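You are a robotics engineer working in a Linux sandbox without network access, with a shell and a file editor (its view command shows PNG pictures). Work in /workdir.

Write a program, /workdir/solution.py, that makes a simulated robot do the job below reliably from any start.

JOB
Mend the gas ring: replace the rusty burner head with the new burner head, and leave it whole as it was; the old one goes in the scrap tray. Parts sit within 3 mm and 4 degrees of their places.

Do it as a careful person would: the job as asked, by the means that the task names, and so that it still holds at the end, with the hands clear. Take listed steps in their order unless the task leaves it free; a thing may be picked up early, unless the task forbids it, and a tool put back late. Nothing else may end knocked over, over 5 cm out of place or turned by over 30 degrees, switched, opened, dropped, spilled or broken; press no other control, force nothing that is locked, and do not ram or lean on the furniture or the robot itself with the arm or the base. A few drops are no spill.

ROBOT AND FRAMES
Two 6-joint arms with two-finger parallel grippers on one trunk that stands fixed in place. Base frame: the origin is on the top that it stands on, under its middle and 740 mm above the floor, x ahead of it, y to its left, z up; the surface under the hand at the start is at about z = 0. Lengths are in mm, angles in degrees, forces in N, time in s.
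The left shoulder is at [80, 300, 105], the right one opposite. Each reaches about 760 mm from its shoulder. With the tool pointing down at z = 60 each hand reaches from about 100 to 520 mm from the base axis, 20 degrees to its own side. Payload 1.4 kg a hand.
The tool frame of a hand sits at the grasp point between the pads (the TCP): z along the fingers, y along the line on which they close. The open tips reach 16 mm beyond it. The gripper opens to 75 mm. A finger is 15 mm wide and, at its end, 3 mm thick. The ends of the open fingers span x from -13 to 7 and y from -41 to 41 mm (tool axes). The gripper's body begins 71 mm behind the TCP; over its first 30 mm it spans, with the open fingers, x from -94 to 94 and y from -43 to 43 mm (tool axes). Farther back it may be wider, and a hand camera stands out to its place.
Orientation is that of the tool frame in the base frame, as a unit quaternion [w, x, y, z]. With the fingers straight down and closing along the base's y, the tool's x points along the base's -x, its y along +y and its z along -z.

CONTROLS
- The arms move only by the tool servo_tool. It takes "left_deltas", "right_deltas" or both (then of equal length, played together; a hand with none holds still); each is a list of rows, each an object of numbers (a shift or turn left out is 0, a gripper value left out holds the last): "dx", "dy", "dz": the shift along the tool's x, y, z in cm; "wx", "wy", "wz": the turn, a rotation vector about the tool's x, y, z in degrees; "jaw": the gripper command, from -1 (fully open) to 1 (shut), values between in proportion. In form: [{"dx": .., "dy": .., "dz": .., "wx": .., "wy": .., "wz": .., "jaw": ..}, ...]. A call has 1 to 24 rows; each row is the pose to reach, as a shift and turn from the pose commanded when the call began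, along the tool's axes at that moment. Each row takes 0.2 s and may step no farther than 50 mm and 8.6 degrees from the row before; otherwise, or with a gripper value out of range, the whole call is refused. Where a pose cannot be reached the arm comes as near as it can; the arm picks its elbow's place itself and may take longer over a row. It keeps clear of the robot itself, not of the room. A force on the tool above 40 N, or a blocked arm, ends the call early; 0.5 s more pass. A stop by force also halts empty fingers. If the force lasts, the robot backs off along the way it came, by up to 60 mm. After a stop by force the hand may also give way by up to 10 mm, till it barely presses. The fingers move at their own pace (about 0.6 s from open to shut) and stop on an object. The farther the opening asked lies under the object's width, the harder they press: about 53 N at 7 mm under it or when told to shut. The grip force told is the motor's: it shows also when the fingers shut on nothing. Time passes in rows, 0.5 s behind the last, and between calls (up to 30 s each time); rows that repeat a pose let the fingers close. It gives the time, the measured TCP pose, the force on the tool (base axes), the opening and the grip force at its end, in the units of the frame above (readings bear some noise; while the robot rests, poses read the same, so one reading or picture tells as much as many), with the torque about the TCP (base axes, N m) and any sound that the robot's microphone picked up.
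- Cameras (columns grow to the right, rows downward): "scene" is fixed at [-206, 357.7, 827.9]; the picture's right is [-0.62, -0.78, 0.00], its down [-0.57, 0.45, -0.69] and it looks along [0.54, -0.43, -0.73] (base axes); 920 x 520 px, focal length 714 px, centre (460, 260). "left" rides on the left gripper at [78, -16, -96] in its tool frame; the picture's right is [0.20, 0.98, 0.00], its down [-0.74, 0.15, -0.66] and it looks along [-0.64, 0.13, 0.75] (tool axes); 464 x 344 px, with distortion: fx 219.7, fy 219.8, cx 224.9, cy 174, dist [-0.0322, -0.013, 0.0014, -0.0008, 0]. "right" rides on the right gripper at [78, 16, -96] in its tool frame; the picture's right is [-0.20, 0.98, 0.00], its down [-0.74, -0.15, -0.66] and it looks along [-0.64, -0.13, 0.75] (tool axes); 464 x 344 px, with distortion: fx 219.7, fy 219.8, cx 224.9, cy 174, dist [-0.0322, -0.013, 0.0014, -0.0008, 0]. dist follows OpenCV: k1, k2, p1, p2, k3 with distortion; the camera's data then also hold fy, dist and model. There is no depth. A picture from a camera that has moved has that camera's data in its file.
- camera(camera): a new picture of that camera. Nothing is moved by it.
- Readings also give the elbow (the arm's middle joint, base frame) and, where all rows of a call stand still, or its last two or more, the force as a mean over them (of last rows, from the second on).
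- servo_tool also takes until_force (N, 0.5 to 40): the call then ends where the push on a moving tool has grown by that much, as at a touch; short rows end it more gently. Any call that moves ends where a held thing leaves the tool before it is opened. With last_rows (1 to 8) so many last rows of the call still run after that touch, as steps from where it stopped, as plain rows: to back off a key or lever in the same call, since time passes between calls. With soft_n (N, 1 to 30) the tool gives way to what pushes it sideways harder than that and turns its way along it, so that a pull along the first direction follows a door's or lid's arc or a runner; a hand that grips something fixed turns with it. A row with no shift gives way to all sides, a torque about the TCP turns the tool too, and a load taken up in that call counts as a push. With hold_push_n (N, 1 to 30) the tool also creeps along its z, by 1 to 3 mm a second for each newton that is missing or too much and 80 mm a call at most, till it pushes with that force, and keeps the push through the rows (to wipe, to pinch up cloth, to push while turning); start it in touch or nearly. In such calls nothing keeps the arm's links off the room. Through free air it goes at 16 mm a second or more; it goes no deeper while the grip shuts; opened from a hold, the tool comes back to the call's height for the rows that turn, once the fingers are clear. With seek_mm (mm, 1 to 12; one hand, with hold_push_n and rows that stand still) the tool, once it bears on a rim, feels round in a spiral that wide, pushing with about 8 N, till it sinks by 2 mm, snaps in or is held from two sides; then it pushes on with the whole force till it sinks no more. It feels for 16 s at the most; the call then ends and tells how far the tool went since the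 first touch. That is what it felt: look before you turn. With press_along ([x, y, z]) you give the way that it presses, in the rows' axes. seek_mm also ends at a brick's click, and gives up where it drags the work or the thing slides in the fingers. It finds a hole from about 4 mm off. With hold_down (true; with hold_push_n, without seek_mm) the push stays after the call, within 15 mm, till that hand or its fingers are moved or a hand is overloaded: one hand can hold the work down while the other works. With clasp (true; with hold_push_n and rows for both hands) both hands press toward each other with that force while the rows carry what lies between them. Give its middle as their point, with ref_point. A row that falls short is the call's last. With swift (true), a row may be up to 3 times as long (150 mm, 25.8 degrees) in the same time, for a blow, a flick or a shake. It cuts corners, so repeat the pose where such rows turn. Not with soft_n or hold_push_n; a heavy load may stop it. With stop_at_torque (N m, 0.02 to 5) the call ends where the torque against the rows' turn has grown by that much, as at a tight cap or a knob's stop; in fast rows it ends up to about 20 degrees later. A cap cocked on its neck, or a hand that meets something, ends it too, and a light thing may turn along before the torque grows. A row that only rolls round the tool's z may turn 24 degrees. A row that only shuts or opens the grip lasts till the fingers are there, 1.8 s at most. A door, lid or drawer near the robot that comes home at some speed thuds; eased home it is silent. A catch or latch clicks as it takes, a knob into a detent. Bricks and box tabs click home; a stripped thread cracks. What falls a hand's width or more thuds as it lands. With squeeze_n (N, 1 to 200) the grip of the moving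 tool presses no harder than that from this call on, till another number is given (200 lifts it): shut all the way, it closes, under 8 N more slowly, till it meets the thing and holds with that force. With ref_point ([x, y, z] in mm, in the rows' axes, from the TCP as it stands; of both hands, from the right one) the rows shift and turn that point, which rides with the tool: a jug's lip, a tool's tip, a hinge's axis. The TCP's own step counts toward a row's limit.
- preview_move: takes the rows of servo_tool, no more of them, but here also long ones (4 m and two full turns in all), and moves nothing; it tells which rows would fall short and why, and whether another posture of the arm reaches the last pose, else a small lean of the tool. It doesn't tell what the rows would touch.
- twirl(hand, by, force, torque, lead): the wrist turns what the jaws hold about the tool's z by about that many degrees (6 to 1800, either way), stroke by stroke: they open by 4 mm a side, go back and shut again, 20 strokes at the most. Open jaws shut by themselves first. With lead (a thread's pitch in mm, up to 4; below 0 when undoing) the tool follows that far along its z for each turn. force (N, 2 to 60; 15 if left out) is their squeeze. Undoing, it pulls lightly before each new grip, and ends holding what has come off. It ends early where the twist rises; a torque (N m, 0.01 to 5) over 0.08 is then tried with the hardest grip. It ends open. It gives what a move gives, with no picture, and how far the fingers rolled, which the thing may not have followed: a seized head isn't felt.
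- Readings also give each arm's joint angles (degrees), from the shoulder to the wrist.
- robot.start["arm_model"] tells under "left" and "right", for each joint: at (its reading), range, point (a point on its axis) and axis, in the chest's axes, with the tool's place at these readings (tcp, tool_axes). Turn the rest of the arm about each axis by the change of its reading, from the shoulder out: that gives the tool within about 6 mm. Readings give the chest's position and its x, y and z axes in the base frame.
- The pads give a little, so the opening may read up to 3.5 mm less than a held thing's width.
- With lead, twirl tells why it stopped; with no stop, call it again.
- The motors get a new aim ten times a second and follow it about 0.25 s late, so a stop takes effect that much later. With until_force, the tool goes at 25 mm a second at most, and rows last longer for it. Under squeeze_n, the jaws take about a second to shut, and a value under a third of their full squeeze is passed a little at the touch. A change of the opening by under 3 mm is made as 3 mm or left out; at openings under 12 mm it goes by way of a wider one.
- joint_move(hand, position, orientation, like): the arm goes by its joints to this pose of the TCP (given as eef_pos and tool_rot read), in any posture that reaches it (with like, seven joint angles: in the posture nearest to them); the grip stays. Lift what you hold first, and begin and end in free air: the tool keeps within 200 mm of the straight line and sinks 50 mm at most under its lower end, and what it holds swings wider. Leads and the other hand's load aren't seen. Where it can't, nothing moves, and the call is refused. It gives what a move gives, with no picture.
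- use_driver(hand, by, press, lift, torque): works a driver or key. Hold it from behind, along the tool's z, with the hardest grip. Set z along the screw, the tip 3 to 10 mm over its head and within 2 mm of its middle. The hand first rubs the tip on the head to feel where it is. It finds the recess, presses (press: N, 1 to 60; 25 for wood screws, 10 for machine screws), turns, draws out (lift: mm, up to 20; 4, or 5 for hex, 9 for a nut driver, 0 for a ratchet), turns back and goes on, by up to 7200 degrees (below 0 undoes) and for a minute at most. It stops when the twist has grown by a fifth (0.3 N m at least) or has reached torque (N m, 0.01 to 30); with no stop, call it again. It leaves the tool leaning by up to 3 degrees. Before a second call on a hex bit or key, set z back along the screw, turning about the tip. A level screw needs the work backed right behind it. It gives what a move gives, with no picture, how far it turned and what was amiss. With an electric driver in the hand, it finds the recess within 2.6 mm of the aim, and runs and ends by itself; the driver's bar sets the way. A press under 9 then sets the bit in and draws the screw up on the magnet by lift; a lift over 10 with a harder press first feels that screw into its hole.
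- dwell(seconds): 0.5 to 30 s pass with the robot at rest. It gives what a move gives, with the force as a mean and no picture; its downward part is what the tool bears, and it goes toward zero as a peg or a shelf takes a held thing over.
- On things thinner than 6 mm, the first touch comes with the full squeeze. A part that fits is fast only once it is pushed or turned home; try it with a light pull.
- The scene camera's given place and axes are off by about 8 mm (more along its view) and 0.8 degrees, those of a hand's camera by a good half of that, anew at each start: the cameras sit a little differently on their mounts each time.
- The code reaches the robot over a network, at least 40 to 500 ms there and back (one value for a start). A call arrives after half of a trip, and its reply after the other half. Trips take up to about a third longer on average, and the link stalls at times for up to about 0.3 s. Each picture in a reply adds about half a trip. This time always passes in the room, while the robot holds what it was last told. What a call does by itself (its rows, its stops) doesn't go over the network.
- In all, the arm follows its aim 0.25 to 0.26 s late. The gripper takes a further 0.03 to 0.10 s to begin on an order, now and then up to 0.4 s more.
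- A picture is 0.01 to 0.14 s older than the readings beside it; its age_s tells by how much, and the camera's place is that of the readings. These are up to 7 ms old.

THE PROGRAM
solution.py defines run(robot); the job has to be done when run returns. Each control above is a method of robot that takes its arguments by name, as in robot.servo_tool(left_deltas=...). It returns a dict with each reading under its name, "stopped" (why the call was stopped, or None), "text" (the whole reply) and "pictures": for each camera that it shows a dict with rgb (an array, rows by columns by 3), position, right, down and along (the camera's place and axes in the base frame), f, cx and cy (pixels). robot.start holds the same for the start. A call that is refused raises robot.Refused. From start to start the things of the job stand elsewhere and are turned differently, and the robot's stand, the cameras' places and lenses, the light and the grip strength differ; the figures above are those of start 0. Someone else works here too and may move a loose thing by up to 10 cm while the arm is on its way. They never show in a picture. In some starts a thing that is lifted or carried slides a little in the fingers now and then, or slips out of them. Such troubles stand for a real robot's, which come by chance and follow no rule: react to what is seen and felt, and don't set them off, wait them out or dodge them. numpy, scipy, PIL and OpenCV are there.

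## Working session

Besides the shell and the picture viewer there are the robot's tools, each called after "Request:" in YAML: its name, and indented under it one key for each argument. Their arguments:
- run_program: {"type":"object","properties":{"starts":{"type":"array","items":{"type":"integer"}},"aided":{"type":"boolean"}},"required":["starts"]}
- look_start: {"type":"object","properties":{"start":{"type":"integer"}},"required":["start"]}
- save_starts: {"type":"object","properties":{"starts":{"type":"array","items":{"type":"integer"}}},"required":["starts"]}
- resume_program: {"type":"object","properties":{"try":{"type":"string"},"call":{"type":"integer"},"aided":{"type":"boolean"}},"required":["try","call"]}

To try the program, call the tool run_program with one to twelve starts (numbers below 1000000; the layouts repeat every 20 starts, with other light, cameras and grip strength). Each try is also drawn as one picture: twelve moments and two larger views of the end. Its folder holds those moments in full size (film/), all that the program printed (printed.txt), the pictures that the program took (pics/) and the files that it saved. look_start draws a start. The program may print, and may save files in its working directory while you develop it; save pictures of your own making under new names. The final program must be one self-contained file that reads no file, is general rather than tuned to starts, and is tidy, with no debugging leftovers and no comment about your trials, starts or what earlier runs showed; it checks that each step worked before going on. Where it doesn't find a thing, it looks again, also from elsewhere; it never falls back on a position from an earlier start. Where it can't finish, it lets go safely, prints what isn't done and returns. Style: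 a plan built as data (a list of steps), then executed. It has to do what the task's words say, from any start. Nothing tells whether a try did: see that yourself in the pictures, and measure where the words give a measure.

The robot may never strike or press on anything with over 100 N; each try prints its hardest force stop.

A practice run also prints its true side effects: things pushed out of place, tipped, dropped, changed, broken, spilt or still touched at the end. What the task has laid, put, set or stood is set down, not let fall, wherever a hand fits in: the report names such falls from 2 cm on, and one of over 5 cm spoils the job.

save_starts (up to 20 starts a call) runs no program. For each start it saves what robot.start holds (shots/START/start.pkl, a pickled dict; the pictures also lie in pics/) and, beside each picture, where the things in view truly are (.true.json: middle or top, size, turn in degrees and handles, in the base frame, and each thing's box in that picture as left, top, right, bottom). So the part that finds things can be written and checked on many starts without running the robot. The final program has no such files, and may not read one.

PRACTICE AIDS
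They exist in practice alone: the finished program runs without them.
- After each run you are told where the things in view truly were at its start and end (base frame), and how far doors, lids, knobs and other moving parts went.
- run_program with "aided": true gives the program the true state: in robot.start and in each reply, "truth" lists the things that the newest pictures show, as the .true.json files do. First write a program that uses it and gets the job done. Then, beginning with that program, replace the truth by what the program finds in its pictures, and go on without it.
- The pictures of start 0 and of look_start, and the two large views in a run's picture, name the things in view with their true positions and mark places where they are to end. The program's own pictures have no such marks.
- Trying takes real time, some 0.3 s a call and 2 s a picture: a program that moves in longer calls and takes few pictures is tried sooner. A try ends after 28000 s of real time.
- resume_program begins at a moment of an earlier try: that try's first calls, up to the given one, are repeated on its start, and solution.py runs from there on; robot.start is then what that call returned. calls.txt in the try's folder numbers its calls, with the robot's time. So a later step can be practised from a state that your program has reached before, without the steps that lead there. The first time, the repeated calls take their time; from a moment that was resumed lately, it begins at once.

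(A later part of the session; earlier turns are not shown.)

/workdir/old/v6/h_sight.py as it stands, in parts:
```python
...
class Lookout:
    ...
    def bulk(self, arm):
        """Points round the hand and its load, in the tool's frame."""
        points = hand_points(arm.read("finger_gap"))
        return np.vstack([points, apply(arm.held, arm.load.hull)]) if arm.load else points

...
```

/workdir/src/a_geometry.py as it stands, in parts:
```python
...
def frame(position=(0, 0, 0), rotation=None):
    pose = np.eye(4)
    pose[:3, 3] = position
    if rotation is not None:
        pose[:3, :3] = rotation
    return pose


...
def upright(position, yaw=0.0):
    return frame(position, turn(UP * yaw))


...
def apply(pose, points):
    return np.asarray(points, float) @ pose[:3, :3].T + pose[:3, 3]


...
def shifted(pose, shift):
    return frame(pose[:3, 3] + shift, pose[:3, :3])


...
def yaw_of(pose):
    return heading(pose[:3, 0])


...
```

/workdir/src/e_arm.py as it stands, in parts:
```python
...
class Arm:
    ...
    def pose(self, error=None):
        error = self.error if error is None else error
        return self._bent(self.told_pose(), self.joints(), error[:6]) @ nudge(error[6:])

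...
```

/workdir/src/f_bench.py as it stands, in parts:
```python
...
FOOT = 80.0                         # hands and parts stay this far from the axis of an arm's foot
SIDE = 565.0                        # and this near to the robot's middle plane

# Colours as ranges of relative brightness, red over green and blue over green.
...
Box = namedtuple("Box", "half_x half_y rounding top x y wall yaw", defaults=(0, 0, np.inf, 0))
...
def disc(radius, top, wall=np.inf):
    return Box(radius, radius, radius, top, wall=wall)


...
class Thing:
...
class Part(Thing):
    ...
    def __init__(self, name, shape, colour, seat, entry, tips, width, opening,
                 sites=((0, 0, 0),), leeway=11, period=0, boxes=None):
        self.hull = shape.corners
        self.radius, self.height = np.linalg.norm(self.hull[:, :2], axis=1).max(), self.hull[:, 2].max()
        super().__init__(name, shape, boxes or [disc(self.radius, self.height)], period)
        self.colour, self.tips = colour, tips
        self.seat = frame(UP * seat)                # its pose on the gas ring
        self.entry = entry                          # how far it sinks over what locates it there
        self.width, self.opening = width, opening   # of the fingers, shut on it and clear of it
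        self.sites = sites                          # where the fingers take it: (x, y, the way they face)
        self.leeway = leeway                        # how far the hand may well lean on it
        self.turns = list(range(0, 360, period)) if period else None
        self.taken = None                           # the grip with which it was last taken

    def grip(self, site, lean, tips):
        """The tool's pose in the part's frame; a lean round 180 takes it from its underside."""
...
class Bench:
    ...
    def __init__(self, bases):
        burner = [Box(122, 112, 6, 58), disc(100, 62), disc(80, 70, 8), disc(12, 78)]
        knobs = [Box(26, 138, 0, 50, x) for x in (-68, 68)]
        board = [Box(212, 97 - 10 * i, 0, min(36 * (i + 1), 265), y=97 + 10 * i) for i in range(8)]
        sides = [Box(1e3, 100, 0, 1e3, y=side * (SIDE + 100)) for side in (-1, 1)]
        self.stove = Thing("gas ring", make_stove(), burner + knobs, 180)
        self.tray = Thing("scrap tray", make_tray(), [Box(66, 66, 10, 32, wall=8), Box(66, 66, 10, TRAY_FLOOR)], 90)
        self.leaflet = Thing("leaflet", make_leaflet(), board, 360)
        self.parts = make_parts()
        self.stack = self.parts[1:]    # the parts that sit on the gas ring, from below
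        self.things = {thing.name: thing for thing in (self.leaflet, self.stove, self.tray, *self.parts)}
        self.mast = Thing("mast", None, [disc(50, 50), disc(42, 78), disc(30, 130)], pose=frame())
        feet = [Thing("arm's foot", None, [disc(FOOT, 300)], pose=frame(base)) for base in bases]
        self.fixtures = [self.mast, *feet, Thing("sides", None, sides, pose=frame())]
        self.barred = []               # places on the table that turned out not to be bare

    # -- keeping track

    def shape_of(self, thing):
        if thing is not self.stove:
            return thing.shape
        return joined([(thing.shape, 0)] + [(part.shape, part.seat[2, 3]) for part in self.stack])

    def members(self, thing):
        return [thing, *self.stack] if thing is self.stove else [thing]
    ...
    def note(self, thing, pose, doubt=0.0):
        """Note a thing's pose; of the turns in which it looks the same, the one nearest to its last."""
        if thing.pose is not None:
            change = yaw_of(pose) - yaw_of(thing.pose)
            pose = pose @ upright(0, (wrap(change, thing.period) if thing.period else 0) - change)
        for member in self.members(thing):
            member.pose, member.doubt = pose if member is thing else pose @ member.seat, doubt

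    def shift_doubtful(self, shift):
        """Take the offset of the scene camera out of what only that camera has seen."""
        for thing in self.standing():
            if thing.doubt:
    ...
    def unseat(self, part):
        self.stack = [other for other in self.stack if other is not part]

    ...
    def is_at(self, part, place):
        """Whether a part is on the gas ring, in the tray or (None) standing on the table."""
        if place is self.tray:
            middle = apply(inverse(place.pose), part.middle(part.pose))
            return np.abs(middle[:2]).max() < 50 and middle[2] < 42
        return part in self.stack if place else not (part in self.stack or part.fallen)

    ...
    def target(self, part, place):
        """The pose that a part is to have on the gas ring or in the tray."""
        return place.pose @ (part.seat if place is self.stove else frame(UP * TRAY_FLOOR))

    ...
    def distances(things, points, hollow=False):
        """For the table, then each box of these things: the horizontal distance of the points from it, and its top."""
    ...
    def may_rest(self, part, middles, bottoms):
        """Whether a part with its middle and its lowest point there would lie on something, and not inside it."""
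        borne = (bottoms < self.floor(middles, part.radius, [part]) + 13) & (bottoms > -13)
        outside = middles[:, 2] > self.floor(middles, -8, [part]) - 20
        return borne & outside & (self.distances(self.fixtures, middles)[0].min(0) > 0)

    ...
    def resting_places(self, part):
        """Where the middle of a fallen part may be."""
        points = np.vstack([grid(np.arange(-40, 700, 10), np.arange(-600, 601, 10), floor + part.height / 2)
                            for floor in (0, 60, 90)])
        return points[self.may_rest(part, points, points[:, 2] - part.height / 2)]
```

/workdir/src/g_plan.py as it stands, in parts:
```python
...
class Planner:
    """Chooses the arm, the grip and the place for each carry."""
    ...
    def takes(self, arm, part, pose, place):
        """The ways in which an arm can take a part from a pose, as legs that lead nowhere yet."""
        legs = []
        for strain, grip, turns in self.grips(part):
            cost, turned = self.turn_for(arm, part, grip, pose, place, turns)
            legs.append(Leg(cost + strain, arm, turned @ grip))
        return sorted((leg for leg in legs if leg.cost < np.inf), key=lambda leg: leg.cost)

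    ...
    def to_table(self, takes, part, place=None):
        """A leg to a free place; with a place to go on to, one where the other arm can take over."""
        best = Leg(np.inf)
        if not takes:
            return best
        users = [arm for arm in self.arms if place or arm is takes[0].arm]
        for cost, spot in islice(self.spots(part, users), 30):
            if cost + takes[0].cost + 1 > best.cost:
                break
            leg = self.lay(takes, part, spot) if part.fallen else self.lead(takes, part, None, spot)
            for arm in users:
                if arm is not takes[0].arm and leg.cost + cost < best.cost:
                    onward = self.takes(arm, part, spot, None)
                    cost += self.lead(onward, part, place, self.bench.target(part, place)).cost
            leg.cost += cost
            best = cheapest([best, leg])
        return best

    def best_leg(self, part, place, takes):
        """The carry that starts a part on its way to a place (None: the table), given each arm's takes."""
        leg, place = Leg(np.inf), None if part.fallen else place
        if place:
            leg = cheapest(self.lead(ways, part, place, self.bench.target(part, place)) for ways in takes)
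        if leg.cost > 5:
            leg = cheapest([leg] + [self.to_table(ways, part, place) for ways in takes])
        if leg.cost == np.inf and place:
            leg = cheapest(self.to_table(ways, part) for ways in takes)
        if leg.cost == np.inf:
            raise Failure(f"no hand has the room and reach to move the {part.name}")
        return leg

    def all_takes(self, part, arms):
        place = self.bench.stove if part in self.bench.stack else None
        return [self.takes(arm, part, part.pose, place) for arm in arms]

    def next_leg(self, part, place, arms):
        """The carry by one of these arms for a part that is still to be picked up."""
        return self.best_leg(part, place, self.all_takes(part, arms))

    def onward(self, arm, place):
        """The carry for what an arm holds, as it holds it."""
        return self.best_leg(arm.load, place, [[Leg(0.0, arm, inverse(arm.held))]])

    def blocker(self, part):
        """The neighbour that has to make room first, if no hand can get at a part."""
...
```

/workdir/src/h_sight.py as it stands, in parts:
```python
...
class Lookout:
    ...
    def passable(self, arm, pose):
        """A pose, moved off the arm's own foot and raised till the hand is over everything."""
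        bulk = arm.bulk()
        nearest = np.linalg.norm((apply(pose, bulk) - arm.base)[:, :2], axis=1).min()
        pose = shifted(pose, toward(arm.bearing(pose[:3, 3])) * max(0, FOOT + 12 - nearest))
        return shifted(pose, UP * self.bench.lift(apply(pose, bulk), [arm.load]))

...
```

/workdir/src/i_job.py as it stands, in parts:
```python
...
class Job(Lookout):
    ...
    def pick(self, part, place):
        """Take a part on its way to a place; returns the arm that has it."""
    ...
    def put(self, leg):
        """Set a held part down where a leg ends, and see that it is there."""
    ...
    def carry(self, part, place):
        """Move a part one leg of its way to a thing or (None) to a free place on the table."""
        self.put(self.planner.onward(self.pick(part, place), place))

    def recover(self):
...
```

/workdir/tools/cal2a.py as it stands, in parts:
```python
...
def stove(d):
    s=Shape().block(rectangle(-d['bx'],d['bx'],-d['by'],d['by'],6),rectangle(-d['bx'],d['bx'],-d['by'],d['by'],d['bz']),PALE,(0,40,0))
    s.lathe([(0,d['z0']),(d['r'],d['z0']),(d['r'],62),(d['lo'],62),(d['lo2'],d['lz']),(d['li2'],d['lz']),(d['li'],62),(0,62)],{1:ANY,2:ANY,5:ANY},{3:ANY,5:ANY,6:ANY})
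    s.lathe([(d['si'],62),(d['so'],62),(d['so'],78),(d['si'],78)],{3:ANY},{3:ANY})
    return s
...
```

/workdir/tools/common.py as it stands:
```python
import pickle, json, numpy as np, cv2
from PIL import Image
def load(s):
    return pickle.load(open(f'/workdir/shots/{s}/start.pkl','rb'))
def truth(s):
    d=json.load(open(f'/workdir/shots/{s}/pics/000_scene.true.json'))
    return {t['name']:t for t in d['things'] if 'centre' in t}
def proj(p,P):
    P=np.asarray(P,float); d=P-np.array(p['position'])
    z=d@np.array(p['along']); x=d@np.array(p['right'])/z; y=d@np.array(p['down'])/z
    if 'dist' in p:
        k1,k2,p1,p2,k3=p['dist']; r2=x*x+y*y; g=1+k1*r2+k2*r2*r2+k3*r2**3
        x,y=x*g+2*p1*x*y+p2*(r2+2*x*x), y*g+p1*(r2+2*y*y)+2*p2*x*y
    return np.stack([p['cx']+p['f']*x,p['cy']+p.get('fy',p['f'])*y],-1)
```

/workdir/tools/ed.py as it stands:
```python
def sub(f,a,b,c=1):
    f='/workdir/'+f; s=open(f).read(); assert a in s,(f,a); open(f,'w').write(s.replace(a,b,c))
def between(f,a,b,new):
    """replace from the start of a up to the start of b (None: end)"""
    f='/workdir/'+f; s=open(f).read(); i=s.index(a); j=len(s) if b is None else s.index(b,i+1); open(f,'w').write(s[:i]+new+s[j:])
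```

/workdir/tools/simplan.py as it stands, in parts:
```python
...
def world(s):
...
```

```bash
cd /workdir; cat src/e_arm.py; cat src/a_geometry.py
```

```text
# ---------------------------------------------------------------- the arms

class Failure(Exception):
    """A step did not work."""


def hand_down(yaw, lean=0.0, roll=0.0):
    """Fingers down, facing that way and leaning forward by lean."""
    return Rotation.from_euler("ZYX", [yaw, -lean, roll], degrees=True).as_matrix() @ np.diag([-1.0, 1.0, -1.0])


def hand_angles(pose):
    """The yaw, lean and roll of a hand's pose."""
    return Rotation.from_matrix(pose[:3, :3] @ np.diag([-1.0, 1.0, -1.0])).as_euler("ZYX", degrees=True) * [1, -1, 1]


class Arm:
    """One arm. Its poses are true ones: the readings, corrected by what its camera has seen."""

    def __init__(self, robot, side, readings):
        self.robot, self.side, self.readings = robot, side, readings
        model = robot.start["arm_model"][side]
        chest = np.array(robot.start["chest position"])
        self.used = np.linalg.norm(model["axis"], axis=1) > 0.5
        self.zero, self.limits = np.array(model["at"])[self.used], np.array(model["range"])[self.used]
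        self.limits[1, 0] = max(self.limits[1, 0], -33)    # farther back, the elbow may meet the camera's mast
        self.pivots = np.array(model["point"])[self.used] + chest
        self.axes = unit(np.array(model["axis"])[self.used])
        self.tool = frame(model["tcp"] + chest, Rotation.from_matrix(np.transpose(model["tool_axes"])).as_matrix())
        self.base = self.pivots[0] * [1, 1, 0]
        wrist = self.pivots[5] + self.axes[5] * (self.axes[5] @ (self.pivots[4] - self.pivots[5]))
        self.links = np.linalg.norm(np.diff([*self.pivots[1:4], wrist], axis=0), axis=1)
        self.wrist = apply(inverse(self.tool), wrist)    # where the last two axes meet, in the tool's frame
        self.zero_angles, self.senses = self._angles(self.tool), np.sign(self.axes[range(6), [2, 1, 1, 1, 0, 2]])
        # Six joint offsets, then a nudge of the tool; and their covariance.
        self.error = np.zeros(12)
        self.doubt = np.diag(np.square([1.5, 1.0, 1.0, 2.0, 2.0, 2.0, 2.5, 2.5, 2.5, 1.0, 1.0, 1.0]))
        self.lens = Picture(robot.start["pictures"][side])
        self.mount = inverse(self.told_pose()) @ self.lens.told
        self.load, self.held = None, None    # the part in the fingers, and its pose in the tool's frame

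    # -- readings

    def read(self, name):
        return self.readings[f"{self.side}_{name}"]

    def joints(self):
        return np.array(self.read("joint angles"))[self.used]

    def told_pose(self):
        return frame(self.read("eef_pos"), Rotation.from_quat(np.roll(self.read("tool_rot"), -1)).as_matrix())

    def pose(self, error=None):
        error = self.error if error is None else error
        return self._bent(self.told_pose(), self.joints(), error[:6]) @ nudge(error[6:])

    def bearing(self, point):
        return heading(np.asarray(point)[:2] - self.base[:2])

    def askew(self, pose):
        """How far a hand's pose faces aside from the way that the arm stretches."""
        return wrap(heading(pose[:3, 1]) - 90 - self.bearing(pose[:3, 3]))

    def has_load(self):
        return self.load and abs(self.read("finger_gap") - self.load.width) < min(6, self.load.width / 2)

    def bulk(self):
        """Points round the hand and its load, in the tool's frame."""
        points = hand_points(self.read("finger_gap"))
        return np.vstack([points, apply(self.held, self.load.hull)]) if self.load else points

    # -- kinematics

    def _chain(self, joints):
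        """The tool's pose at these joint angles, and its rates (mm and degrees per degree)."""
        link, pivots, axes = np.eye(4), [], []
        for pivot, axis, spin in zip(self.pivots, self.axes, turn(self.axes * (joints - self.zero)[:, None])):
            pivots.append(apply(link, pivot))
            axes.append(link[:3, :3] @ axis)
            link = link @ frame(pivot - spin @ pivot, spin)
        pose = link @ self.tool
        return pose, np.hstack([np.radians(np.cross(axes, pose[:3, 3] - pivots)), axes]).T

    def _bent(self, pose, joints, offsets):
        """A pose as it becomes when the joints are off by these small angles."""
        change = self._chain(joints)[1] @ offsets
        return frame(pose[:3, 3] + change[:3], turn(change[3:]) @ pose[:3, :3])

    def _angles(self, pose):
        """The angles between the arm's links at a pose; None if it is out of reach."""
        (upper, fore, last), (x, y, z), wrist = self.links, pose[:3, :3].T, apply(pose, self.wrist)
        bearing = self.bearing(wrist)
        ahead, aside = toward(bearing), toward(bearing + 90)
        pitch, swing, roll = np.arctan2(-z @ ahead, -z[2]), np.arcsin(z @ aside), np.arctan2(-x @ aside, y @ aside)
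        # In the arm's plane, as complex numbers: up is real, ahead is imaginary.
        span = complex(wrist[2] - self.pivots[1, 2], apart(wrist, self.base) - apart(self.pivots[1], self.base))
        span += last * np.exp(1j * pitch)
        cosine = (abs(span) ** 2 - upper ** 2 - fore ** 2) / (2 * upper * fore)
        if abs(cosine) > 1:
            return None
        elbow = np.arccos(cosine)
        shoulder = np.angle(span / (upper + fore * np.exp(1j * elbow)))
        return np.array([bearing, *np.degrees([shoulder, elbow, pitch - shoulder - elbow, swing, roll])])

    def _solve(self, goal):
        """Joint angles that give a pose, limits aside; None if it is out of reach."""
        angles = self._angles(goal)
        return None if angles is None else self.zero + self.senses * wrap(angles - self.zero_angles)

    def _to_told(self, goal):
        """What the readings tell when the tool truly has this pose."""
        goal = goal @ inverse(nudge(self.error[6:]))
        joints = self._solve(goal)
        return self._bent(goal, self.joints() if joints is None else joints, -self.error[:6])

    def strain(self, goal):
        """How ill a pose suits the arm, being near a joint's limit or stretched out; inf if it is out of reach."""
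        joints = self._solve(goal @ inverse(nudge(self.error[6:])))
        if joints is None:
            return np.inf
        slack = ((joints - self.error[:6] - self.limits.T) * [[1], [-1]]).min()
        return max(0, 12 - slack) / 6 + max(0, 60 - joints[2]) / 6 if slack > 3 and joints[2] > 28 else np.inf

    def within_reach(self, goal):
        """A pose, leant forward or back as far as is needed to reach it with ease."""
        aside = toward(self.bearing(goal[:3, 3]) - 90)
        for lean in (0, 2, 4, 7, *range(10, 36, 5), *range(-5, -41, -5)):
            leant = frame(goal[:3, 3], turn(aside * lean) @ goal[:3, :3])
            if self.strain(leant) < 4:
                return leant
        return goal

    # -- motion

    def _servo(self, rows):
        try:
            reply = self.robot.servo_tool(**{f"{self.side}_deltas": rows})
        except self.robot.Refused as refusal:
            raise Failure(f"a move of the {self.side} arm was refused: {refusal}") from refusal
        self.readings.update(reply)
        return reply["stopped"]

    def move(self, *goals, pace=26.0):
        """Go through poses in straight lines, pace mm a row."""
        path = [self.told_pose()]
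        for goal in map(self._to_told, goals):
            start = path[-1]
            whole = nudge_of(inverse(start) @ goal)
            count = int(max(np.linalg.norm(whole[:3]) / pace, np.linalg.norm(whole[3:]) / 6)) + 1
            path += [start @ nudge(whole * (i + 1) / count) for i in range(count)]
        origin, path = path[0], path[1:]
        while path:
            steps = [nudge_of(inverse(origin) @ pose) / [10, 10, 10, 1, 1, 1] for pose in path[:24]]
            stopped = self._servo([dict(zip(("dx", "dy", "dz", "wx", "wy", "wz"), map(float, s))) for s in steps])
            if stopped:
                raise Failure(f"the {self.side} arm was stopped: {stopped}")
            origin, path = path[:24][-1], path[24:]

    def settle(self, goal, within=0.6, tries=4):
        """Creep onto a pose against the joints' friction; returns the distance left."""
        for attempt in range(tries + 1):
            miss = nudge_of(inverse(self.pose()) @ goal)
            left = max(np.linalg.norm(miss[:3]), np.linalg.norm(miss[3:]))
            if left <= within or attempt == tries:
                return left
            self.move(goal, pace=8)

    def jaws(self, gap):
        """Ask for an opening; returns the one reached."""
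        self._servo([{"jaw": float(np.clip(1 - gap / 37.6, -1, 1))}] * 2)
        reached = self.read("finger_gap")
        return self.jaws(reached - 3) if reached < gap - 4 else reached    # never spread them inside something

    # -- sight

    def snap(self):
        return Picture(self.robot.camera(camera=self.side)["pictures"][self.side])

    def camera(self):
        return self.pose() @ self.mount

    def hand_in_view(self):
        return make_hand(self.read("finger_gap")), inverse(self.mount)

    def calibrate(self, picture):
        """Find how the camera sits on the hand from the fingers in its picture; returns whether they show."""
        fingers = make_fingers(self.read("finger_gap"))
        fit = hunt(picture, fingers, [inverse(self.mount)], 14, [4, 4, 4, 0.3, 0.3, 0.3])
        if fit.score > 0.7:
            self.mount = inverse(fit.pose)
        return fit.score > 0.7

    def learn(self, fit, rest, spread):
        """Correct the arm by the fit of a thing that lies within spread (base axes) of a pose; returns its pose."""
        self.doubt[6:, 6:] += np.diag(np.square([0.6, 0.6, 0.6, 0.2, 0.2, 0.2]))
        start = np.r_[self.error, np.zeros(6)]

        def placed(state):
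            return frame(rest[:3, 3] + state[12:15], turn(state[15:]) @ rest[:3, :3])

        def miss(state):
            return nudge_of(inverse(self.pose(state[:12]) @ self.mount @ fit.pose) @ placed(state))

        floor = np.diag(np.square([0.1, 0.1, 0.2, 0.1, 0.1, 0.1]))
        trust = np.linalg.inv(9 * np.linalg.inv(fit.weight + 1e-4 * np.eye(6)) + floor)
        prior = np.linalg.inv(block_diag(self.doubt, np.diag(np.square(spread))))
        rates = np.column_stack([(miss(start + 0.01 * axis) - miss(start)) / 0.01 for axis in np.eye(18)])
        covariance = np.linalg.inv(prior + rates.T @ trust @ rates)
        state = start
        for _ in range(2):
            state = state - covariance @ (rates.T @ trust @ miss(state) + prior @ (state - start))
        self.error, self.doubt = state[:12], covariance[:12, :12]
        return placed(state)
"""Mend the gas ring: the rusty burner head goes in the scrap tray, and the new one takes its place.

The plan (make_plan) is a list of steps, each a part and the place that it goes to: pan support, burner cap and
flame ring to the table, the rusty head to the tray, then the new head and those three onto the gas ring.
Things are found by fitting their edges to the pictures, which also corrects the arms' readings. Each step is
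checked by sight, and the plan is then made anew, so a part that has slipped is looked for and taken up again.

Lengths are in mm and angles in degrees. A pose is a 4 x 4 matrix, in the base frame unless told otherwise.
"""
from collections import Counter, namedtuple
from contextlib import suppress
from dataclasses import dataclass
from functools import cache
from itertools import islice, product

import cv2
import numpy as np
from scipy.linalg import block_diag
from scipy.spatial.transform import Rotation

# ---------------------------------------------------------------- geometry

UP = np.array([0.0, 0.0, 1.0])


def frame(position=(0, 0, 0), rotation=None):
    pose = np.eye(4)
    pose[:3, 3] = position
    if rotation is not None:
        pose[:3, :3] = rotation
    return pose


def turn(vector):
    """Rotation matrix of a rotation vector in degrees."""
    return Rotation.from_rotvec(vector, degrees=True).as_matrix()


def turn_of(rotation):
    return Rotation.from_matrix(rotation).as_rotvec(degrees=True)


def upright(position, yaw=0.0):
    return frame(position, turn(UP * yaw))


def stood(pose, height=0.0):
    """A pose, set upright on a floor of that height."""
    return upright([*pose[:2, 3], height], yaw_of(pose))


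def inverse(pose):
    return frame(-pose[:3, :3].T @ pose[:3, 3], pose[:3, :3].T)


def apply(pose, points):
    return np.asarray(points, float) @ pose[:3, :3].T + pose[:3, 3]


def nudge(step):
    """Pose of a six-vector: shift in mm, then turn in degrees."""
    return frame(step[:3], turn(step[3:]))


def nudge_of(pose):
    return np.r_[pose[:3, 3], turn_of(pose[:3, :3])]


def shifted(pose, shift):
    return frame(pose[:3, 3] + shift, pose[:3, :3])


def unit(vectors):
    vectors = np.asarray(vectors, float)
    return vectors / np.maximum(np.linalg.norm(vectors, axis=-1, keepdims=True), 1e-9)


def heading(vector):
    return float(np.degrees(np.arctan2(vector[1], vector[0])))


def yaw_of(pose):
    return heading(pose[:3, 0])


def toward(angle):
    return np.array([np.cos(np.radians(angle)), np.sin(np.radians(angle)), 0.0])


def wrap(angle, period=360.0):
    return (angle + period / 2) % period - period / 2


def tilt_of(pose):
    return float(np.degrees(np.arccos(np.clip(pose[2, 2], -1, 1))))


def apart(a, b):
    """Horizontal distance of two points."""
    return float(np.hypot(a[0] - b[0], a[1] - b[1]))


def grid(xs, ys, z=0.0):
    x, y = np.meshgrid(xs, ys, indexing="ij")
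    return np.c_[x.ravel(), y.ravel(), np.full(x.size, z)]


def circle(radius, count, z=0.0):
    angle = np.arange(count) * 2 * np.pi / count
    return np.c_[radius * np.cos(angle), radius * np.sin(angle), np.full(count, z)]
```

```bash
cd /workdir; cat tools/simplan.py; echo ------; cat tools/simflip.py; echo ------; cat tools/ed.py; echo -----; cat tools/mk.sh; echo ----; cat tools/ev.sh; echo; ls; ls exp tools
```

```text
from eng import *
import time
from multiprocessing import Pool
cv2.setNumThreads(1)
class R: pass
def world(s):
    d=load(s%20); r=R(); r.start=d; rd=dict(d); arms=[Arm(r,h,rd) for h in('left','right')]
    b=Bench([a.base for a in arms]); t=truth(s%20)
    if s>=20:
        g=np.random.default_rng(s)
        while True:
            t={n:dict(truth(int(g.integers(20)))[n]) for n in ('pan support','gas ring','scrap tray','leaflet','new burner head')}
            for n in t: t[n]['centre']=np.array(t[n]['centre'])+g.normal(0,15,3); t[n]['yaw']+=g.normal(0,2)
            c=Bench([a.base for a in arms]); Q=lambda n,m=None:upright([*t[n]['centre'][:2],0],t[m or n]['yaw'])
            c.note(c.leaflet,Q('leaflet')@frame([0,-96,0]))
            if c.room(apply(Q('pan support','gas ring'),grid([-120,0,120],[-110,0,110])),[]).min()<20: continue
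            c.note(c.stove,Q('pan support','gas ring'))
            if c.room(apply(Q('scrap tray'),grid([-65,0,65],[-65,0,65])),[]).min()<25: continue
            c.note(c.tray,Q('scrap tray'))
            if c.room(Q('new burner head')[None,:3,3],[]).min()>62: break
    P=lambda n:upright([*t[n]['centre'][:2],0],t[n]['yaw'])
    b.note(b.stove,upright([*t['pan support']['centre'][:2],0],t['gas ring']['yaw'])); b.note(b.tray,P('scrap tray'),20); b.note(b.leaflet,P('leaflet')@frame([0,-96,0]),20); b.note(b.things['new burner head'],P('new burner head'),20)
    return b,arms
def one(s):
    b,arms=world(s); pl=Planner(b,arms); out=f'{s:2d}'; t0=time.time(); marks=[]
    for name,place in [('pan support',None),('burner cap',None),('flame ring',None),('rusty burner head',b.tray),('new burner head',b.stove),('flame ring',b.stove),('burner cap',b.stove),('pan support',b.stove)]:
        p=b.things[name]
        for k in range(3):
            try: leg=pl.next_leg(p,place,arms)
            except Failure as e: out+=' FAIL '+name; return out,marks,b
            lean=180-tilt_of(leg.grip); dy=[wrap(heading(-(x@leg.grip)[:3,0])-leg.arm.bearing(x[:3,3])) for x in (p.pose,leg.target)]
            out+=f' |{name[:3]} {leg.arm.side[0].upper()}{lean:.0f} {leg.cost:.1f} {dy[0]:.0f}/{dy[1]:.0f}'+(f' ({leg.target[0,3]:.0f},{leg.target[1,3]:.0f})' if leg.place is None else '')
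            if p in b.stack: b.stack.remove(p)
            if name.startswith('new') and k==0: marks.append((p.pose[:2,3],36,(90,90,255)))
            p.pose=None; b.note(p,leg.target); p.taken=leg.grip
            if leg.place is None: marks.append((leg.target[:2,3],p.radius,(0,0,0) if place is None else (255,0,0)))
            if leg.place is b.stove: b.stack.append(p)
            if leg.place is place: break
    return out+f' {time.time()-t0:.0f}s',marks,b
if __name__=='__main__':
    ims=[]
    lo,hi=map(int,sys.argv[1:3])
    for s,(r,marks,b) in enumerate(Pool(2).imap(one,range(lo,hi)),lo):
        if s>=20 and 'FAIL' not in r: continue
        print(r); G=grid(np.arange(700,-70,-4.),np.arange(650,-600,-4.))
        for t in b.things.values(): t.doubt=0
        im=np.where((b.room(G,[])<=0)[:,None],150,240).repeat(3,1).astype(np.uint8).reshape(193,-1,3).copy()
        for c,rad,col in marks: cv2.circle(im,(int((650-c[1])/4),int((700-c[0])/4)),int(rad//4),col,1)
        cv2.putText(im,str(s),(3,15),0,0.5,(0,0,0),1); im[:,0]=0; im[0]=0; ims.append(im)
    sheet(ims,5)
------
from simplan import *
STEPS=[('pan support',None),('burner cap',None),('flame ring',None),('rusty burner head','t'),('new burner head','s'),('flame ring','s'),('burner cap','s'),('pan support','s')]
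def one(arg):
    s,stop=arg; b,arms=world(s); pl=Planner(b,arms); g=np.random.default_rng(s*10+stop); t0=time.time()
    for i,(name,place) in enumerate(STEPS[:stop+1]):
        p=b.things[name]; place={'t':b.tray,'s':b.stove}.get(place)
        for k in range(3):
            leg=pl.next_leg(p,place,arms); b.unseat(p)
            if i==stop: break
            p.pose=None; b.note(p,leg.target); p.taken=leg.grip
            if leg.place is b.stove: b.stack.append(p)
            if leg.place is place: break
    for t in b.things.values(): t.doubt=0
    while True:
        c=p.pose[:3,3]+g.random()*(leg.target[:3,3]-p.pose[:3,3])+g.normal(0,25,3)
        f=b.floor(c[None],p.radius-2,[p])[0]
        if f in(0,58,62) and b.floor(c[None],-5,[p])[0]>f-5 and b.distances(b.fixtures,c[None])[0].min()>p.radius: break
    p.pose=shifted(p.lying(turn([TILT,0,0])),[*c[:2],f]); p.fallen=True; p.lost=False; p.taken=None
    out=f'{s:2d} {p.name[-4:]}{stop} ({c[0]:.0f},{c[1]:.0f},{f:.0f})'
    for k in range(7):
        q=pl.blocker(p) or p
        try: leg=pl.next_leg(q,None,arms)
        except Failure as e: return out+' FAIL'
        tl=tilt_of(leg.target); m=q.middle(leg.target)
        out+=f' |{"" if q is p else q.name[:3]}{leg.arm.side[0].upper()} {leg.cost:.0f} t{tl:.0f} l{180-tilt_of(q.pose@leg.grip):.0f}/{180-tilt_of(leg.target@leg.grip):.0f} ({m[0]:.0f},{m[1]:.0f})'
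        b.unseat(q); q.pose=leg.target
        if 95<tl<105: ax=unit(np.cross(UP,q.pose[:3,2])); q.pose=shifted(q.lying(turn(-10*ax)@q.pose[:3,:3]),[*m[:2],0])
        if q is p and (tl<20): return out+f' {time.time()-t0:.0f}s'
    return out+' LOOP'
TILT=float(sys.argv[4]) if len(sys.argv)>4 else 180
if __name__=='__main__':
    lo,hi=map(int,sys.argv[1:3]); stops=eval(sys.argv[3])
    for r in Pool(2).imap(one,[(s,stops[s%len(stops)]) for s in range(lo,hi)]): print(r,flush=True)
------
def sub(f,a,b,c=1):
    f='/workdir/'+f; s=open(f).read(); assert a in s,(f,a); open(f,'w').write(s.replace(a,b,c))
def between(f,a,b,new):
    """replace from the start of a up to the start of b (None: end)"""
    f='/workdir/'+f; s=open(f).read(); i=s.index(a); j=len(s) if b is None else s.index(b,i+1); open(f,'w').write(s[:i]+new+s[j:])
-----
#!/bin/bash
# mk.sh [extra files]: build solution.py
cd /workdir; cat src/[a-z]_*.py "$@" > solution.py; python -m py_compile solution.py
----
#!/bin/bash
# ev.sh run : events
grep -E "^\[[0-9]+ t[0-9]+\] (pick|judge|lose|FAILURE|  !!|search|confirm|lower)" /workdir/runs/$1/log.txt | grep -vE "${2:-^$}" | sed -E 's/ => None//; s/ +/ /g; s/burner //g; s/\.0([],])/\1/g; s/; the commanded pose is now the measured one//; s/\(the readings are from after the stop\)//' | cut -c1-${W:-190}

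__pycache__
exp
old
pics
runs
shots
solution.py
src
start0
tools
exp:
base.py
dbg.py
e1.py
e11.py
e2.py
e3.py
e9.py
flip.py
inj.py
losetray.py
play.py
ride.py
s1.py
x.py

tools:
aimstat.py
cal2.py
cal2a.py
cal3.py
cal_fingers.py
cal_head.py
cal_stove.py
common.py
det.py
det2.py
det3.py
drops.py
ed.py
eng.py
ev.sh
kin.py
lg.sh
mk.sh
mkres.py
mont.py
pickz.py
pm.py
regc.py
regr.py
scores.py
showfit.py
simflip.py
simplan.py
snap.py
spot.py
t6.py
t_cap.py
t_flip.py
t_spot.py
t_spot1.py
t_tray.py
t_tray2.py
top.py
```

```bash
cd /workdir/tools; export OMP_NUM_THREADS=1 OPENBLAS_NUM_THREADS=1; cat eng.py; cat > simloop.py <<'E'
from simplan import *
def chain(b,arms,p,place,n=6):
    pl=Planner(b,arms); out=''
    for k in range(n):
        q=pl.blocker(p) or p
        try: leg=pl.next_leg(q,place if q is p else None,arms)
        except Failure: return out+' FAIL',99
        out+=f' |{"" if q is p else q.name[:3]}{leg.arm.side[0].upper()} {leg.cost:.1f}'+(f' ({leg.target[0,3]:.0f},{leg.target[1,3]:.0f},{yaw_of(leg.target):.0f})' if leg.place is None else ' HOME')
        b.unseat(q); q.pose=None; b.note(q,leg.target); q.taken=leg.grip
        if q is p and leg.place is place: return out,k+1
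    return out+' LOOP',99
if __name__=='__main__':
    b,arms=world(15); T=b.things
    for t in T.values(): t.doubt=0
    b.stack=[T['new burner head'],T['flame ring'],T['burner cap']]; b.note(b.stove,b.stove.pose)
    T['rusty burner head'].pose=b.target(T['rusty burner head'],b.tray)
    p=T['pan support']; p.pose=upright([256,-13,0],-72)
    print(b.stove.pose[:3,3],yaw_of(b.stove.pose))
    print(chain(b,arms,p,b.stove))
E
python simloop.py
```

```text
import sys,glob,pickle,json
sys.path.insert(0,'/workdir/tools')
from PIL import Image
for _f in sorted(glob.glob('/workdir/'+__import__('os').environ.get('SRC','src')+'/*.py')): exec(compile(open(_f).read(),_f,'exec'))
from common import load,truth
def draw(pic,items,sc=2,gam=0.65,crop=None):
    im=cv2.resize((255*(pic.rgb/255.)**gam).astype(np.uint8),None,fx=sc,fy=sc,interpolation=cv2.INTER_CUBIC)
    for shape,pose,others in items:
        e=visible_edges(pic,shape,pose,others)
        if not len(e): continue
        px,n=edge_pixels(pic,e,pose); o,c=find_steps(pic,e,px,n,1.5)
        for u,oo,cc in zip(px,o,c):
            col=(0,255,0) if cc>0.4 and abs(oo)<0.8 else (255,0,0)
            x,y=np.round((u+0.5)*sc-0.5).astype(int); im[max(y,0):y+1+(sc>2),max(x,0):x+1+(sc>1)]=col
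    if crop is not None: im=im[crop[1]*sc:crop[3]*sc,crop[0]*sc:crop[2]*sc]
    return im
def sheet(ims,cols,out='/tmp/a.png'):
    h=max(i.shape[0] for i in ims); w=max(i.shape[1] for i in ims)
    W=Image.new('RGB',(w*cols,h*((len(ims)+cols-1)//cols)))
    for i,im in enumerate(ims): W.paste(Image.fromarray(im),((i%cols)*w,(i//cols)*h))
    W.save(out)
def toolpose(r,h):
    q=r[h+'_tool_rot']; return frame(r[h+'_eef_pos'],Rotation.from_quat([q[1],q[2],q[3],q[0]]).as_matrix())
def shots(run,tag=None):
    """(hand, Picture, reading dict, tag)"""
    last={}; out=[]
    for t,r in pickle.load(open(f'/workdir/runs/{run}/log.pkl','rb')):
        last={**last,**r}
        for h,p in r.get('pictures',{}).items():
            if tag is None or t==tag: out.append((h,Picture(p),last,t))
    return out
def bundle(build,dims,views,free,rounds=(5,4,3,2,2,1.5),dsig=3.0,verbose=True):
    """views: list of dict(pic,key,pose[dict key->pose shared],args,others). build(dims,*args)->Shape."""
    dims=dict(dims); d0=dict(dims); poses={v['key']:v['pose'] for v in views}; keys=list(poses); spread={v['key']:np.array(v.get('spread',[30]*3+[10]*3),float) for v in views}; p0=dict(poses)
    for w in rounds:
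        n=len(free)+6*len(keys); H=np.zeros((n,n)); g=np.zeros(n); cache={}; sc=[]
        for v in views:
            a=v.get('args',())
            if a not in cache: cache[a]=(build(dims,*a),[build({**dims,k:dims[k]+0.02},*a) for k in free])
            sh,alt=cache[a]; pic=v['pic']; pose=poses[v['key']]; pre=v.get('pre',np.eye(4))
            e=visible_edges(pic,sh,pre@pose,v.get('others',())); K=lambda x:x['point'].tobytes()+x['faces'].tobytes()+x['outline'].tobytes(); tab={K(x):i for i,x in enumerate(sh.edges)}; idx=[tab[K(x)] for x in e]
            px,nr=edge_pixels(pic,e,pre@pose); o,c=find_steps(pic,e,px,nr,w); wt=c/(1+(o/(0.5*w))**2)**2
            J=[np.sum((pic.project(apply(pre@pose,s.edges['point'][idx]))-px)*nr,1)/0.02 for s in alt]+[np.sum((pic.project(apply(pre@pose@nudge(0.01*x),e['point']))-px)*nr,1)/0.01 for x in np.eye(6)]
            J=np.array(J).T; k=len(free)+6*keys.index(v['key']); ii=np.r_[np.arange(len(free)),k+np.arange(6)].astype(int)
            H[np.ix_(ii,ii)]+=J.T@(J*wt[:,None]); g[ii]+=J.T@(wt*o); sc.append((c*np.exp(-0.5*(o/0.7)**2)).mean())
        for i,k in enumerate(free): H[i,i]+=1/dsig**2; g[i]-=(dims[k]-d0[k])/dsig**2
        for j,k in enumerate(keys):
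            ii=len(free)+6*j+np.arange(6); H[ii,ii]+=1/spread[k]**2; g[ii]-=nudge_of(inverse(p0[k])@poses[k])/spread[k]**2
        x=np.linalg.solve(H,g)
        for i,k in enumerate(free): dims[k]+=x[i]
        for j,k in enumerate(keys): poses[k]=poses[k]@nudge(x[len(free)+6*j:][:6])
    C=np.sqrt(np.diag(np.linalg.inv(H)))
    if verbose: print('score %.2f min %.2f'%(np.mean(sc),np.min(sc)),' '.join('%s=%.2f(%.2f)'%(k,dims[k],C[i]) for i,k in enumerate(free)))
    return dims,poses
def runs(pat):
    for d in sorted(glob.glob(f'/workdir/runs/{pat}')):
        L=pickle.load(open(d+'/log.pkl','rb')); F=pickle.load(open(d+'/fits.pkl','rb'))
        yield d.split('/')[-1],L,F
def mounts(F):
    f=[x for x in F if x[1]=='fingers']; return {'left':inverse(f[1][2] if len(f)>2 else f[0][2]),'right':inverse(f[-1][2])}
SH={'pan support':make_support(),'gas ring':make_stove(),'flame ring':make_ring(),'burner cap':make_cap(),'scrap tray':make_tray(),'leaflet':make_leaflet(),'new burner head':make_head(GREY),'rusty burner head':make_head(RUST)}
def views(pat,names,ctx=('measure_load','recognise','check')):
    out=[]
    for run,L,F in runs(pat):
        seen={}
        for x in F:
            if x[1] in names and x[-1] in ctx: seen[x[0],x[1]]=x
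        for x in seen.values():
            rep=L[x[0]][1]; h=list(rep['pictures'])[0]
            gap=next(r[h+'_finger_gap'] for _,r in L[x[0]::-1] if h+'_finger_gap' in r)
            oth=[(make_hand(gap) if n=='hand' else SH[n],p) for n,p in x[5]]
            out.append(dict(pic=Picture(rep['pictures'][h]),key=(run,x[0],x[1]),pose=x[2],others=oth,name=x[1],ctx=x[-1],score=x[3],prior=x[6],spread0=x[7],count=x[4]))
    return out
[269. 257.   0.] -73.0
(' |R 4.6 (268,-25,-89) |R 4.5 (268,-25,-89) |R 4.5 (268,-25,-89) |R 4.5 (268,-25,-89) |R 4.5 (268,-25,-89) |R 4.5 (268,-25,-89) LOOP', 99)
```

```bash
cd /workdir/tools; export OMP_NUM_THREADS=1 OPENBLAS_NUM_THREADS=1; python simplan.py 0 20 > /tmp/simplan_before.txt; cat > /tmp/e.py <<'E'
import sys; sys.path.insert(0,'/workdir/tools')
from ed import *
f='src/f_bench.py'
sub(f,'''SIDE = 565.0                        # and this near to the robot's middle plane
''','''SIDE = 565.0                        # and this near to the robot's middle plane, unless a part lies farther out
''')
sub(f,'''        self.taken = None                           # the grip with which it was last taken
''','''        self.taken = None                           # the grip with which it was last taken
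        self.stopovers = 0                          # how often it was set down on its way to a place
''')
sub(f,'''        sides = [Box(1e3, 100, 0, 1e3, y=side * (SIDE + 100)) for side in (-1, 1)]
''','')
between(f,'''        feet = [Thing("arm's foot"''','''    # -- keeping track''','''        self.trunk = [self.mast, *(Thing("arm's foot", None, [disc(FOOT, 300)], pose=frame(base)) for base in bases)]
        self.extent = -SIDE, SIDE      # there is no wall between these
        self.barred = []               # places on the table that turned out not to be bare

    @property
    def fixtures(self):
        walls = [Box(1e3, 100, 0, 1e3, y=side + np.copysign(100, side)) for side in self.extent]
        return [*self.trunk, Thing("walls", None, walls, pose=frame())]

''')
sub(f,'''            member.pose, member.doubt = pose if member is thing else pose @ member.seat, doubt
''','''            member.pose, member.doubt = pose if member is thing else pose @ member.seat, doubt
        if thing in self.parts and not doubt:
            across = [*self.extent, *apply(pose, thing.hull)[:, 1]]
            self.extent = min(across), max(across)
''')
sub(f,'''(self.distances(self.fixtures, middles)[0].min(0) > 0)''','''(self.distances(self.trunk, middles)[0].min(0) > 0)''')
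sub(f,'np.arange(-600, 601, 10)','np.arange(-700, 701, 10)')
f='src/g_plan.py'
sub(f,'''                    onward = self.takes(arm, part, spot, None)
''','''                    onward = self.takes(arm, part, leg.target, None)
''')
sub(f,'''        if leg.cost > 5:
''','''        if leg.cost > 5 * (1 + part.stopovers):
''')
f='src/h_sight.py'
between(f,'''        """A pose, moved off the arm's own foot''','''        nearest = np.linalg.norm((apply(pose, bulk)''','''        """A pose, moved off the sides and the arm's own foot, and raised till the hand is over everything."""
        bulk, (right, left) = arm.bulk(), self.bench.extent
        across = apply(pose, bulk)[:, 1]
        pose = shifted(pose, [0, max(0, right + 8 - across.min()) - max(0, across.max() + 8 - left), 0])
''')
f='src/i_job.py'
sub(f,'''        self.put(self.planner.onward(self.pick(part, place), place))
''','''        if self.bench.is_at(part, None) and not any(self.planner.all_takes(part, self.arms)):
            part.fallen = True    # so that the hand may lean as far as it has to
        leg = self.planner.onward(self.pick(part, place), place)
        self.put(leg)
        part.stopovers += leg.place is not place
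''')
E
python /tmp/e.py; python simloop.py; python simplan.py 0 20 > /tmp/simplan_after.txt; diff <(sed -E 's/ [0-9]+s$//' /tmp/simplan_before.txt) <(sed -E 's/ [0-9]+s$//' /tmp/simplan_after.txt); cat /tmp/simplan_after.txt | cut -c1-260
```

```text
[269. 257.   0.] -73.0
(' |R 6.6 (172,-13,-74) |L 4.6 HOME', 2)
11c11
< 10 |pan L8 1.7 -10/-4 (376,371) |bur L16 3.0 0/-20 (232,455) |fla L16 6.7 -3/-23 (520,467) |rus L16 2.9 0/-0 (232,-109) |rus R8 0.0 0/0 |new L8 0.1 -0/-0 |fla L16 2.5 -23/-3 |bur L16 1.0 -19/1 |pan L8 0.6 -4/-10
---
> 10 |pan L8 1.7 -10/-4 (376,371) |bur L16 3.0 0/-20 (232,455) |fla L16 6.7 -3/-23 (520,467) |rus L16 2.8 0/-0 (232,-109) |rus R8 0.0 0/0 |new L8 0.1 -0/-0 |fla L16 2.5 -23/-3 |bur L16 1.0 -19/1 |pan L8 0.6 -4/-10
 0 |pan L8 2.1 -13/-3 (340,431) |bur L8 1.7 0/-0 (484,335) |fla L8 4.8 3/63 (520,443) |rus L8 1.9 0/-0 (292,-37) |rus R8 0.3 20/0 |new L8 0.0 0/0 |fla L8 1.7 64/4 |bur L8 0.0 -0/0 |pan L8 0.3 -3/-13 0s
 1 |pan L8 2.2 26/-5 (364,371) |bur L16 3.4 0/20 (448,251) |fla L8 3.5 -5/-7 (208,467) |rus R24 2.4 0/0 |new R16 2.5 -0/0 |fla L8 0.7 -8/-6 |bur L16 1.3 20/0 |pan L8 0.9 -5/26 0s
 2 |pan L8 1.9 -23/-4 (364,383) |bur L8 3.0 0/-40 (220,455) |fla L8 6.1 2/22 (520,383) |rus L8 1.5 0/-0 (136,-25) |rus R8 0.3 20/0 |new R8 1.5 0/20 (136,-25) |new L8 1.5 0/-67 |fla L8 1.7 23/2 |bur L8 1.0 -40/0 |pan L8 0.7 -4/-23 2s
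 3 |pan L8 1.9 -29/-5 (376,323) |bur L8 2.0 0/-20 (280,455) |fla L8 3.9 -2/-42 (496,455) |rus R16 1.3 -0/40 |new R16 0.7 -0/-0 |fla L8 0.8 -42/-2 |bur L8 0.3 -20/0 |pan L8 0.8 -5/-29 0s
 4 |pan L8 3.2 -13/-2 (268,443) |bur L8 1.7 0/20 (424,407) |fla L8 4.2 -4/0 (376,-1) |rus L8 1.0 0/-0 (172,-1) |rus R8 0.0 -0/-0 |new L16 1.6 40/-0 |fla L8 0.0 -3/-7 |bur L8 0.3 20/0 |pan L8 0.4 -2/-13 0s
 5 |pan L8 1.9 -28/-5 (388,347) |bur L8 2.0 0/-20 (268,455) |fla L8 5.2 -2/-48 (184,479) |rus R24 2.4 0/-1 |new R24 2.4 -1/-0 |fla L8 0.8 -48/-2 |bur L8 0.3 -20/0 |pan L8 0.8 -5/-28 0s
 6 |pan L8 1.5 -14/-4 (364,395) |bur L8 2.9 0/-40 (220,455) |fla L8 6.7 -3/-68 (148,503) |rus R24 4.7 0/-0 |new L8 0.0 -0/0 |fla L8 1.1 -68/-3 |bur L8 0.7 -40/0 |pan L8 0.3 -4/-14 0s
 7 |pan L8 2.4 -42/-4 (376,395) |bur L8 2.9 0/-0 (448,251) |fla L8 3.2 -0/-46 (208,467) |rus R24 3.9 -0/-1 |new L24 2.4 0/-1 |fla L8 0.7 -14/32 |bur L8 1.4 0/0 |pan L8 1.2 -4/-42 0s
 8 |pan L8 2.9 -35/8 (316,335) |bur R16 1.8 0/-0 (352,-229) |fla R8 2.1 -19/0 (340,-349) |rus R16 1.6 0/-0 |new R8 1.2 60/-0 |fla R8 0.5 -0/-19 |bur R8 0.6 0/1 |pan L8 1.3 8/-35 0s
 9 |pan L8 1.6 -16/-5 (364,347) |bur L8 2.5 0/-20 (244,455) |fla L8 4.8 -3/-43 (508,455) |rus R16 1.6 0/-0 |new R16 2.0 20/-0 |fla L8 1.3 -59/-20 |bur L8 0.6 -20/0 |pan L8 0.5 -5/-16 0s
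10 |pan L8 1.7 -10/-4 (376,371) |bur L16 3.0 0/-20 (232,455) |fla L16 6.7 -3/-23 (520,467) |rus L16 2.8 0/-0 (232,-109) |rus R8 0.0 0/0 |new L8 0.1 -0/-0 |fla L16 2.5 -23/-3 |bur L16 1.0 -19/1 |pan L8 0.6 -4/-10 1s
11 |pan L8 2.2 -35/6 (388,371) |bur L8 2.5 -0/-20 (244,455) |fla L8 5.5 6/24 (520,287) |rus R24 2.4 0/0 |new L8 0.6 20/-0 |fla L8 1.5 24/6 |bur L8 0.6 -20/-0 |pan L8 1.0 6/-35 0s
12 |pan L8 3.9 40/-6 (400,443) |bur L8 2.3 0/-40 (232,455) |fla L8 4.6 1/-15 (220,23) |rus L8 2.5 0/-0 (124,-61) |rus R8 0.7 -0/40 |new L16 0.7 0/0 |fla L8 0.3 -2/14 |bur L8 0.8 -40/0 |pan L8 1.3 -6/40 0s
13 |pan L8 1.4 6/-4 (352,395) |bur L8 2.5 0/-0 (460,287) |fla L8 3.9 -5/-49 (196,467) |rus R24 3.0 0/-0 |new L16 1.1 0/-0 |fla L8 0.7 -49/-5 |bur L8 0.6 0/0 |pan L8 0.2 -4/6 0s
14 |pan L8 1.8 18/-4 (328,395) |bur L8 3.5 0/-20 (472,455) |fla L8 4.7 -5/-48 (184,479) |rus R24 2.4 0/-0 |new R24 3.7 80/-0 |fla L8 0.7 -48/-5 |bur L8 0.4 -20/0 |pan L8 0.5 -4/18 0s
15 |pan L8 7.8 74/1 (304,-1) |bur L8 1.8 0/-40 (388,455) |fla L8 2.6 -5/-7 (232,467) |rus L8 4.6 0/-0 (184,-121) |rus R8 0.3 -0/-20 |new L8 1.4 20/0 |fla L8 0.9 -7/-5 |bur L8 0.7 -40/0 |pan L8 2.8 1/74 0s
16 |pan L8 2.3 37/-4 (340,407) |bur L8 1.4 0/-0 (412,263) |fla L8 4.5 -6/-46 (184,479) |rus R24 2.4 0/-0 |new R24 2.4 -1/-0 |fla L8 0.8 -46/-7 |bur L8 0.3 0/0 |pan L8 1.0 -4/37 0s
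17 |pan L8 2.0 -29/-4 (352,383) |bur L8 3.3 0/-0 (436,251) |fla L8 3.8 -2/-48 (196,467) |rus R24 2.7 0/-1 |new L16 0.7 -0/0 |fla L8 1.0 -48/-2 |bur L8 1.8 -0/0 |pan L8 0.8 -4/-29 0s
18 |pan L8 1.4 -7/-7 (352,263) |bur L8 1.9 0/-0 (340,431) |fla L8 2.3 -4/-8 (232,455) |rus R8 0.1 0/-0 |new R8 0.1 0/0 |fla L8 0.1 -8/-4 |bur L8 0.1 -0/0 |pan L8 0.3 -7/-7 0s
19 |pan L8 2.0 -23/-3 (400,419) |bur L8 2.2 0/-20 (244,455) |fla L8 5.2 -3/-49 (160,491) |rus L8 1.7 0/-0 (304,-49) |rus R8 0.0 0/-0 |new L8 0.0 0/-0 |fla L8 0.8 -49/-3 |bur L8 0.6 -20/0 |pan L8 0.7 -3/-23 0s
```

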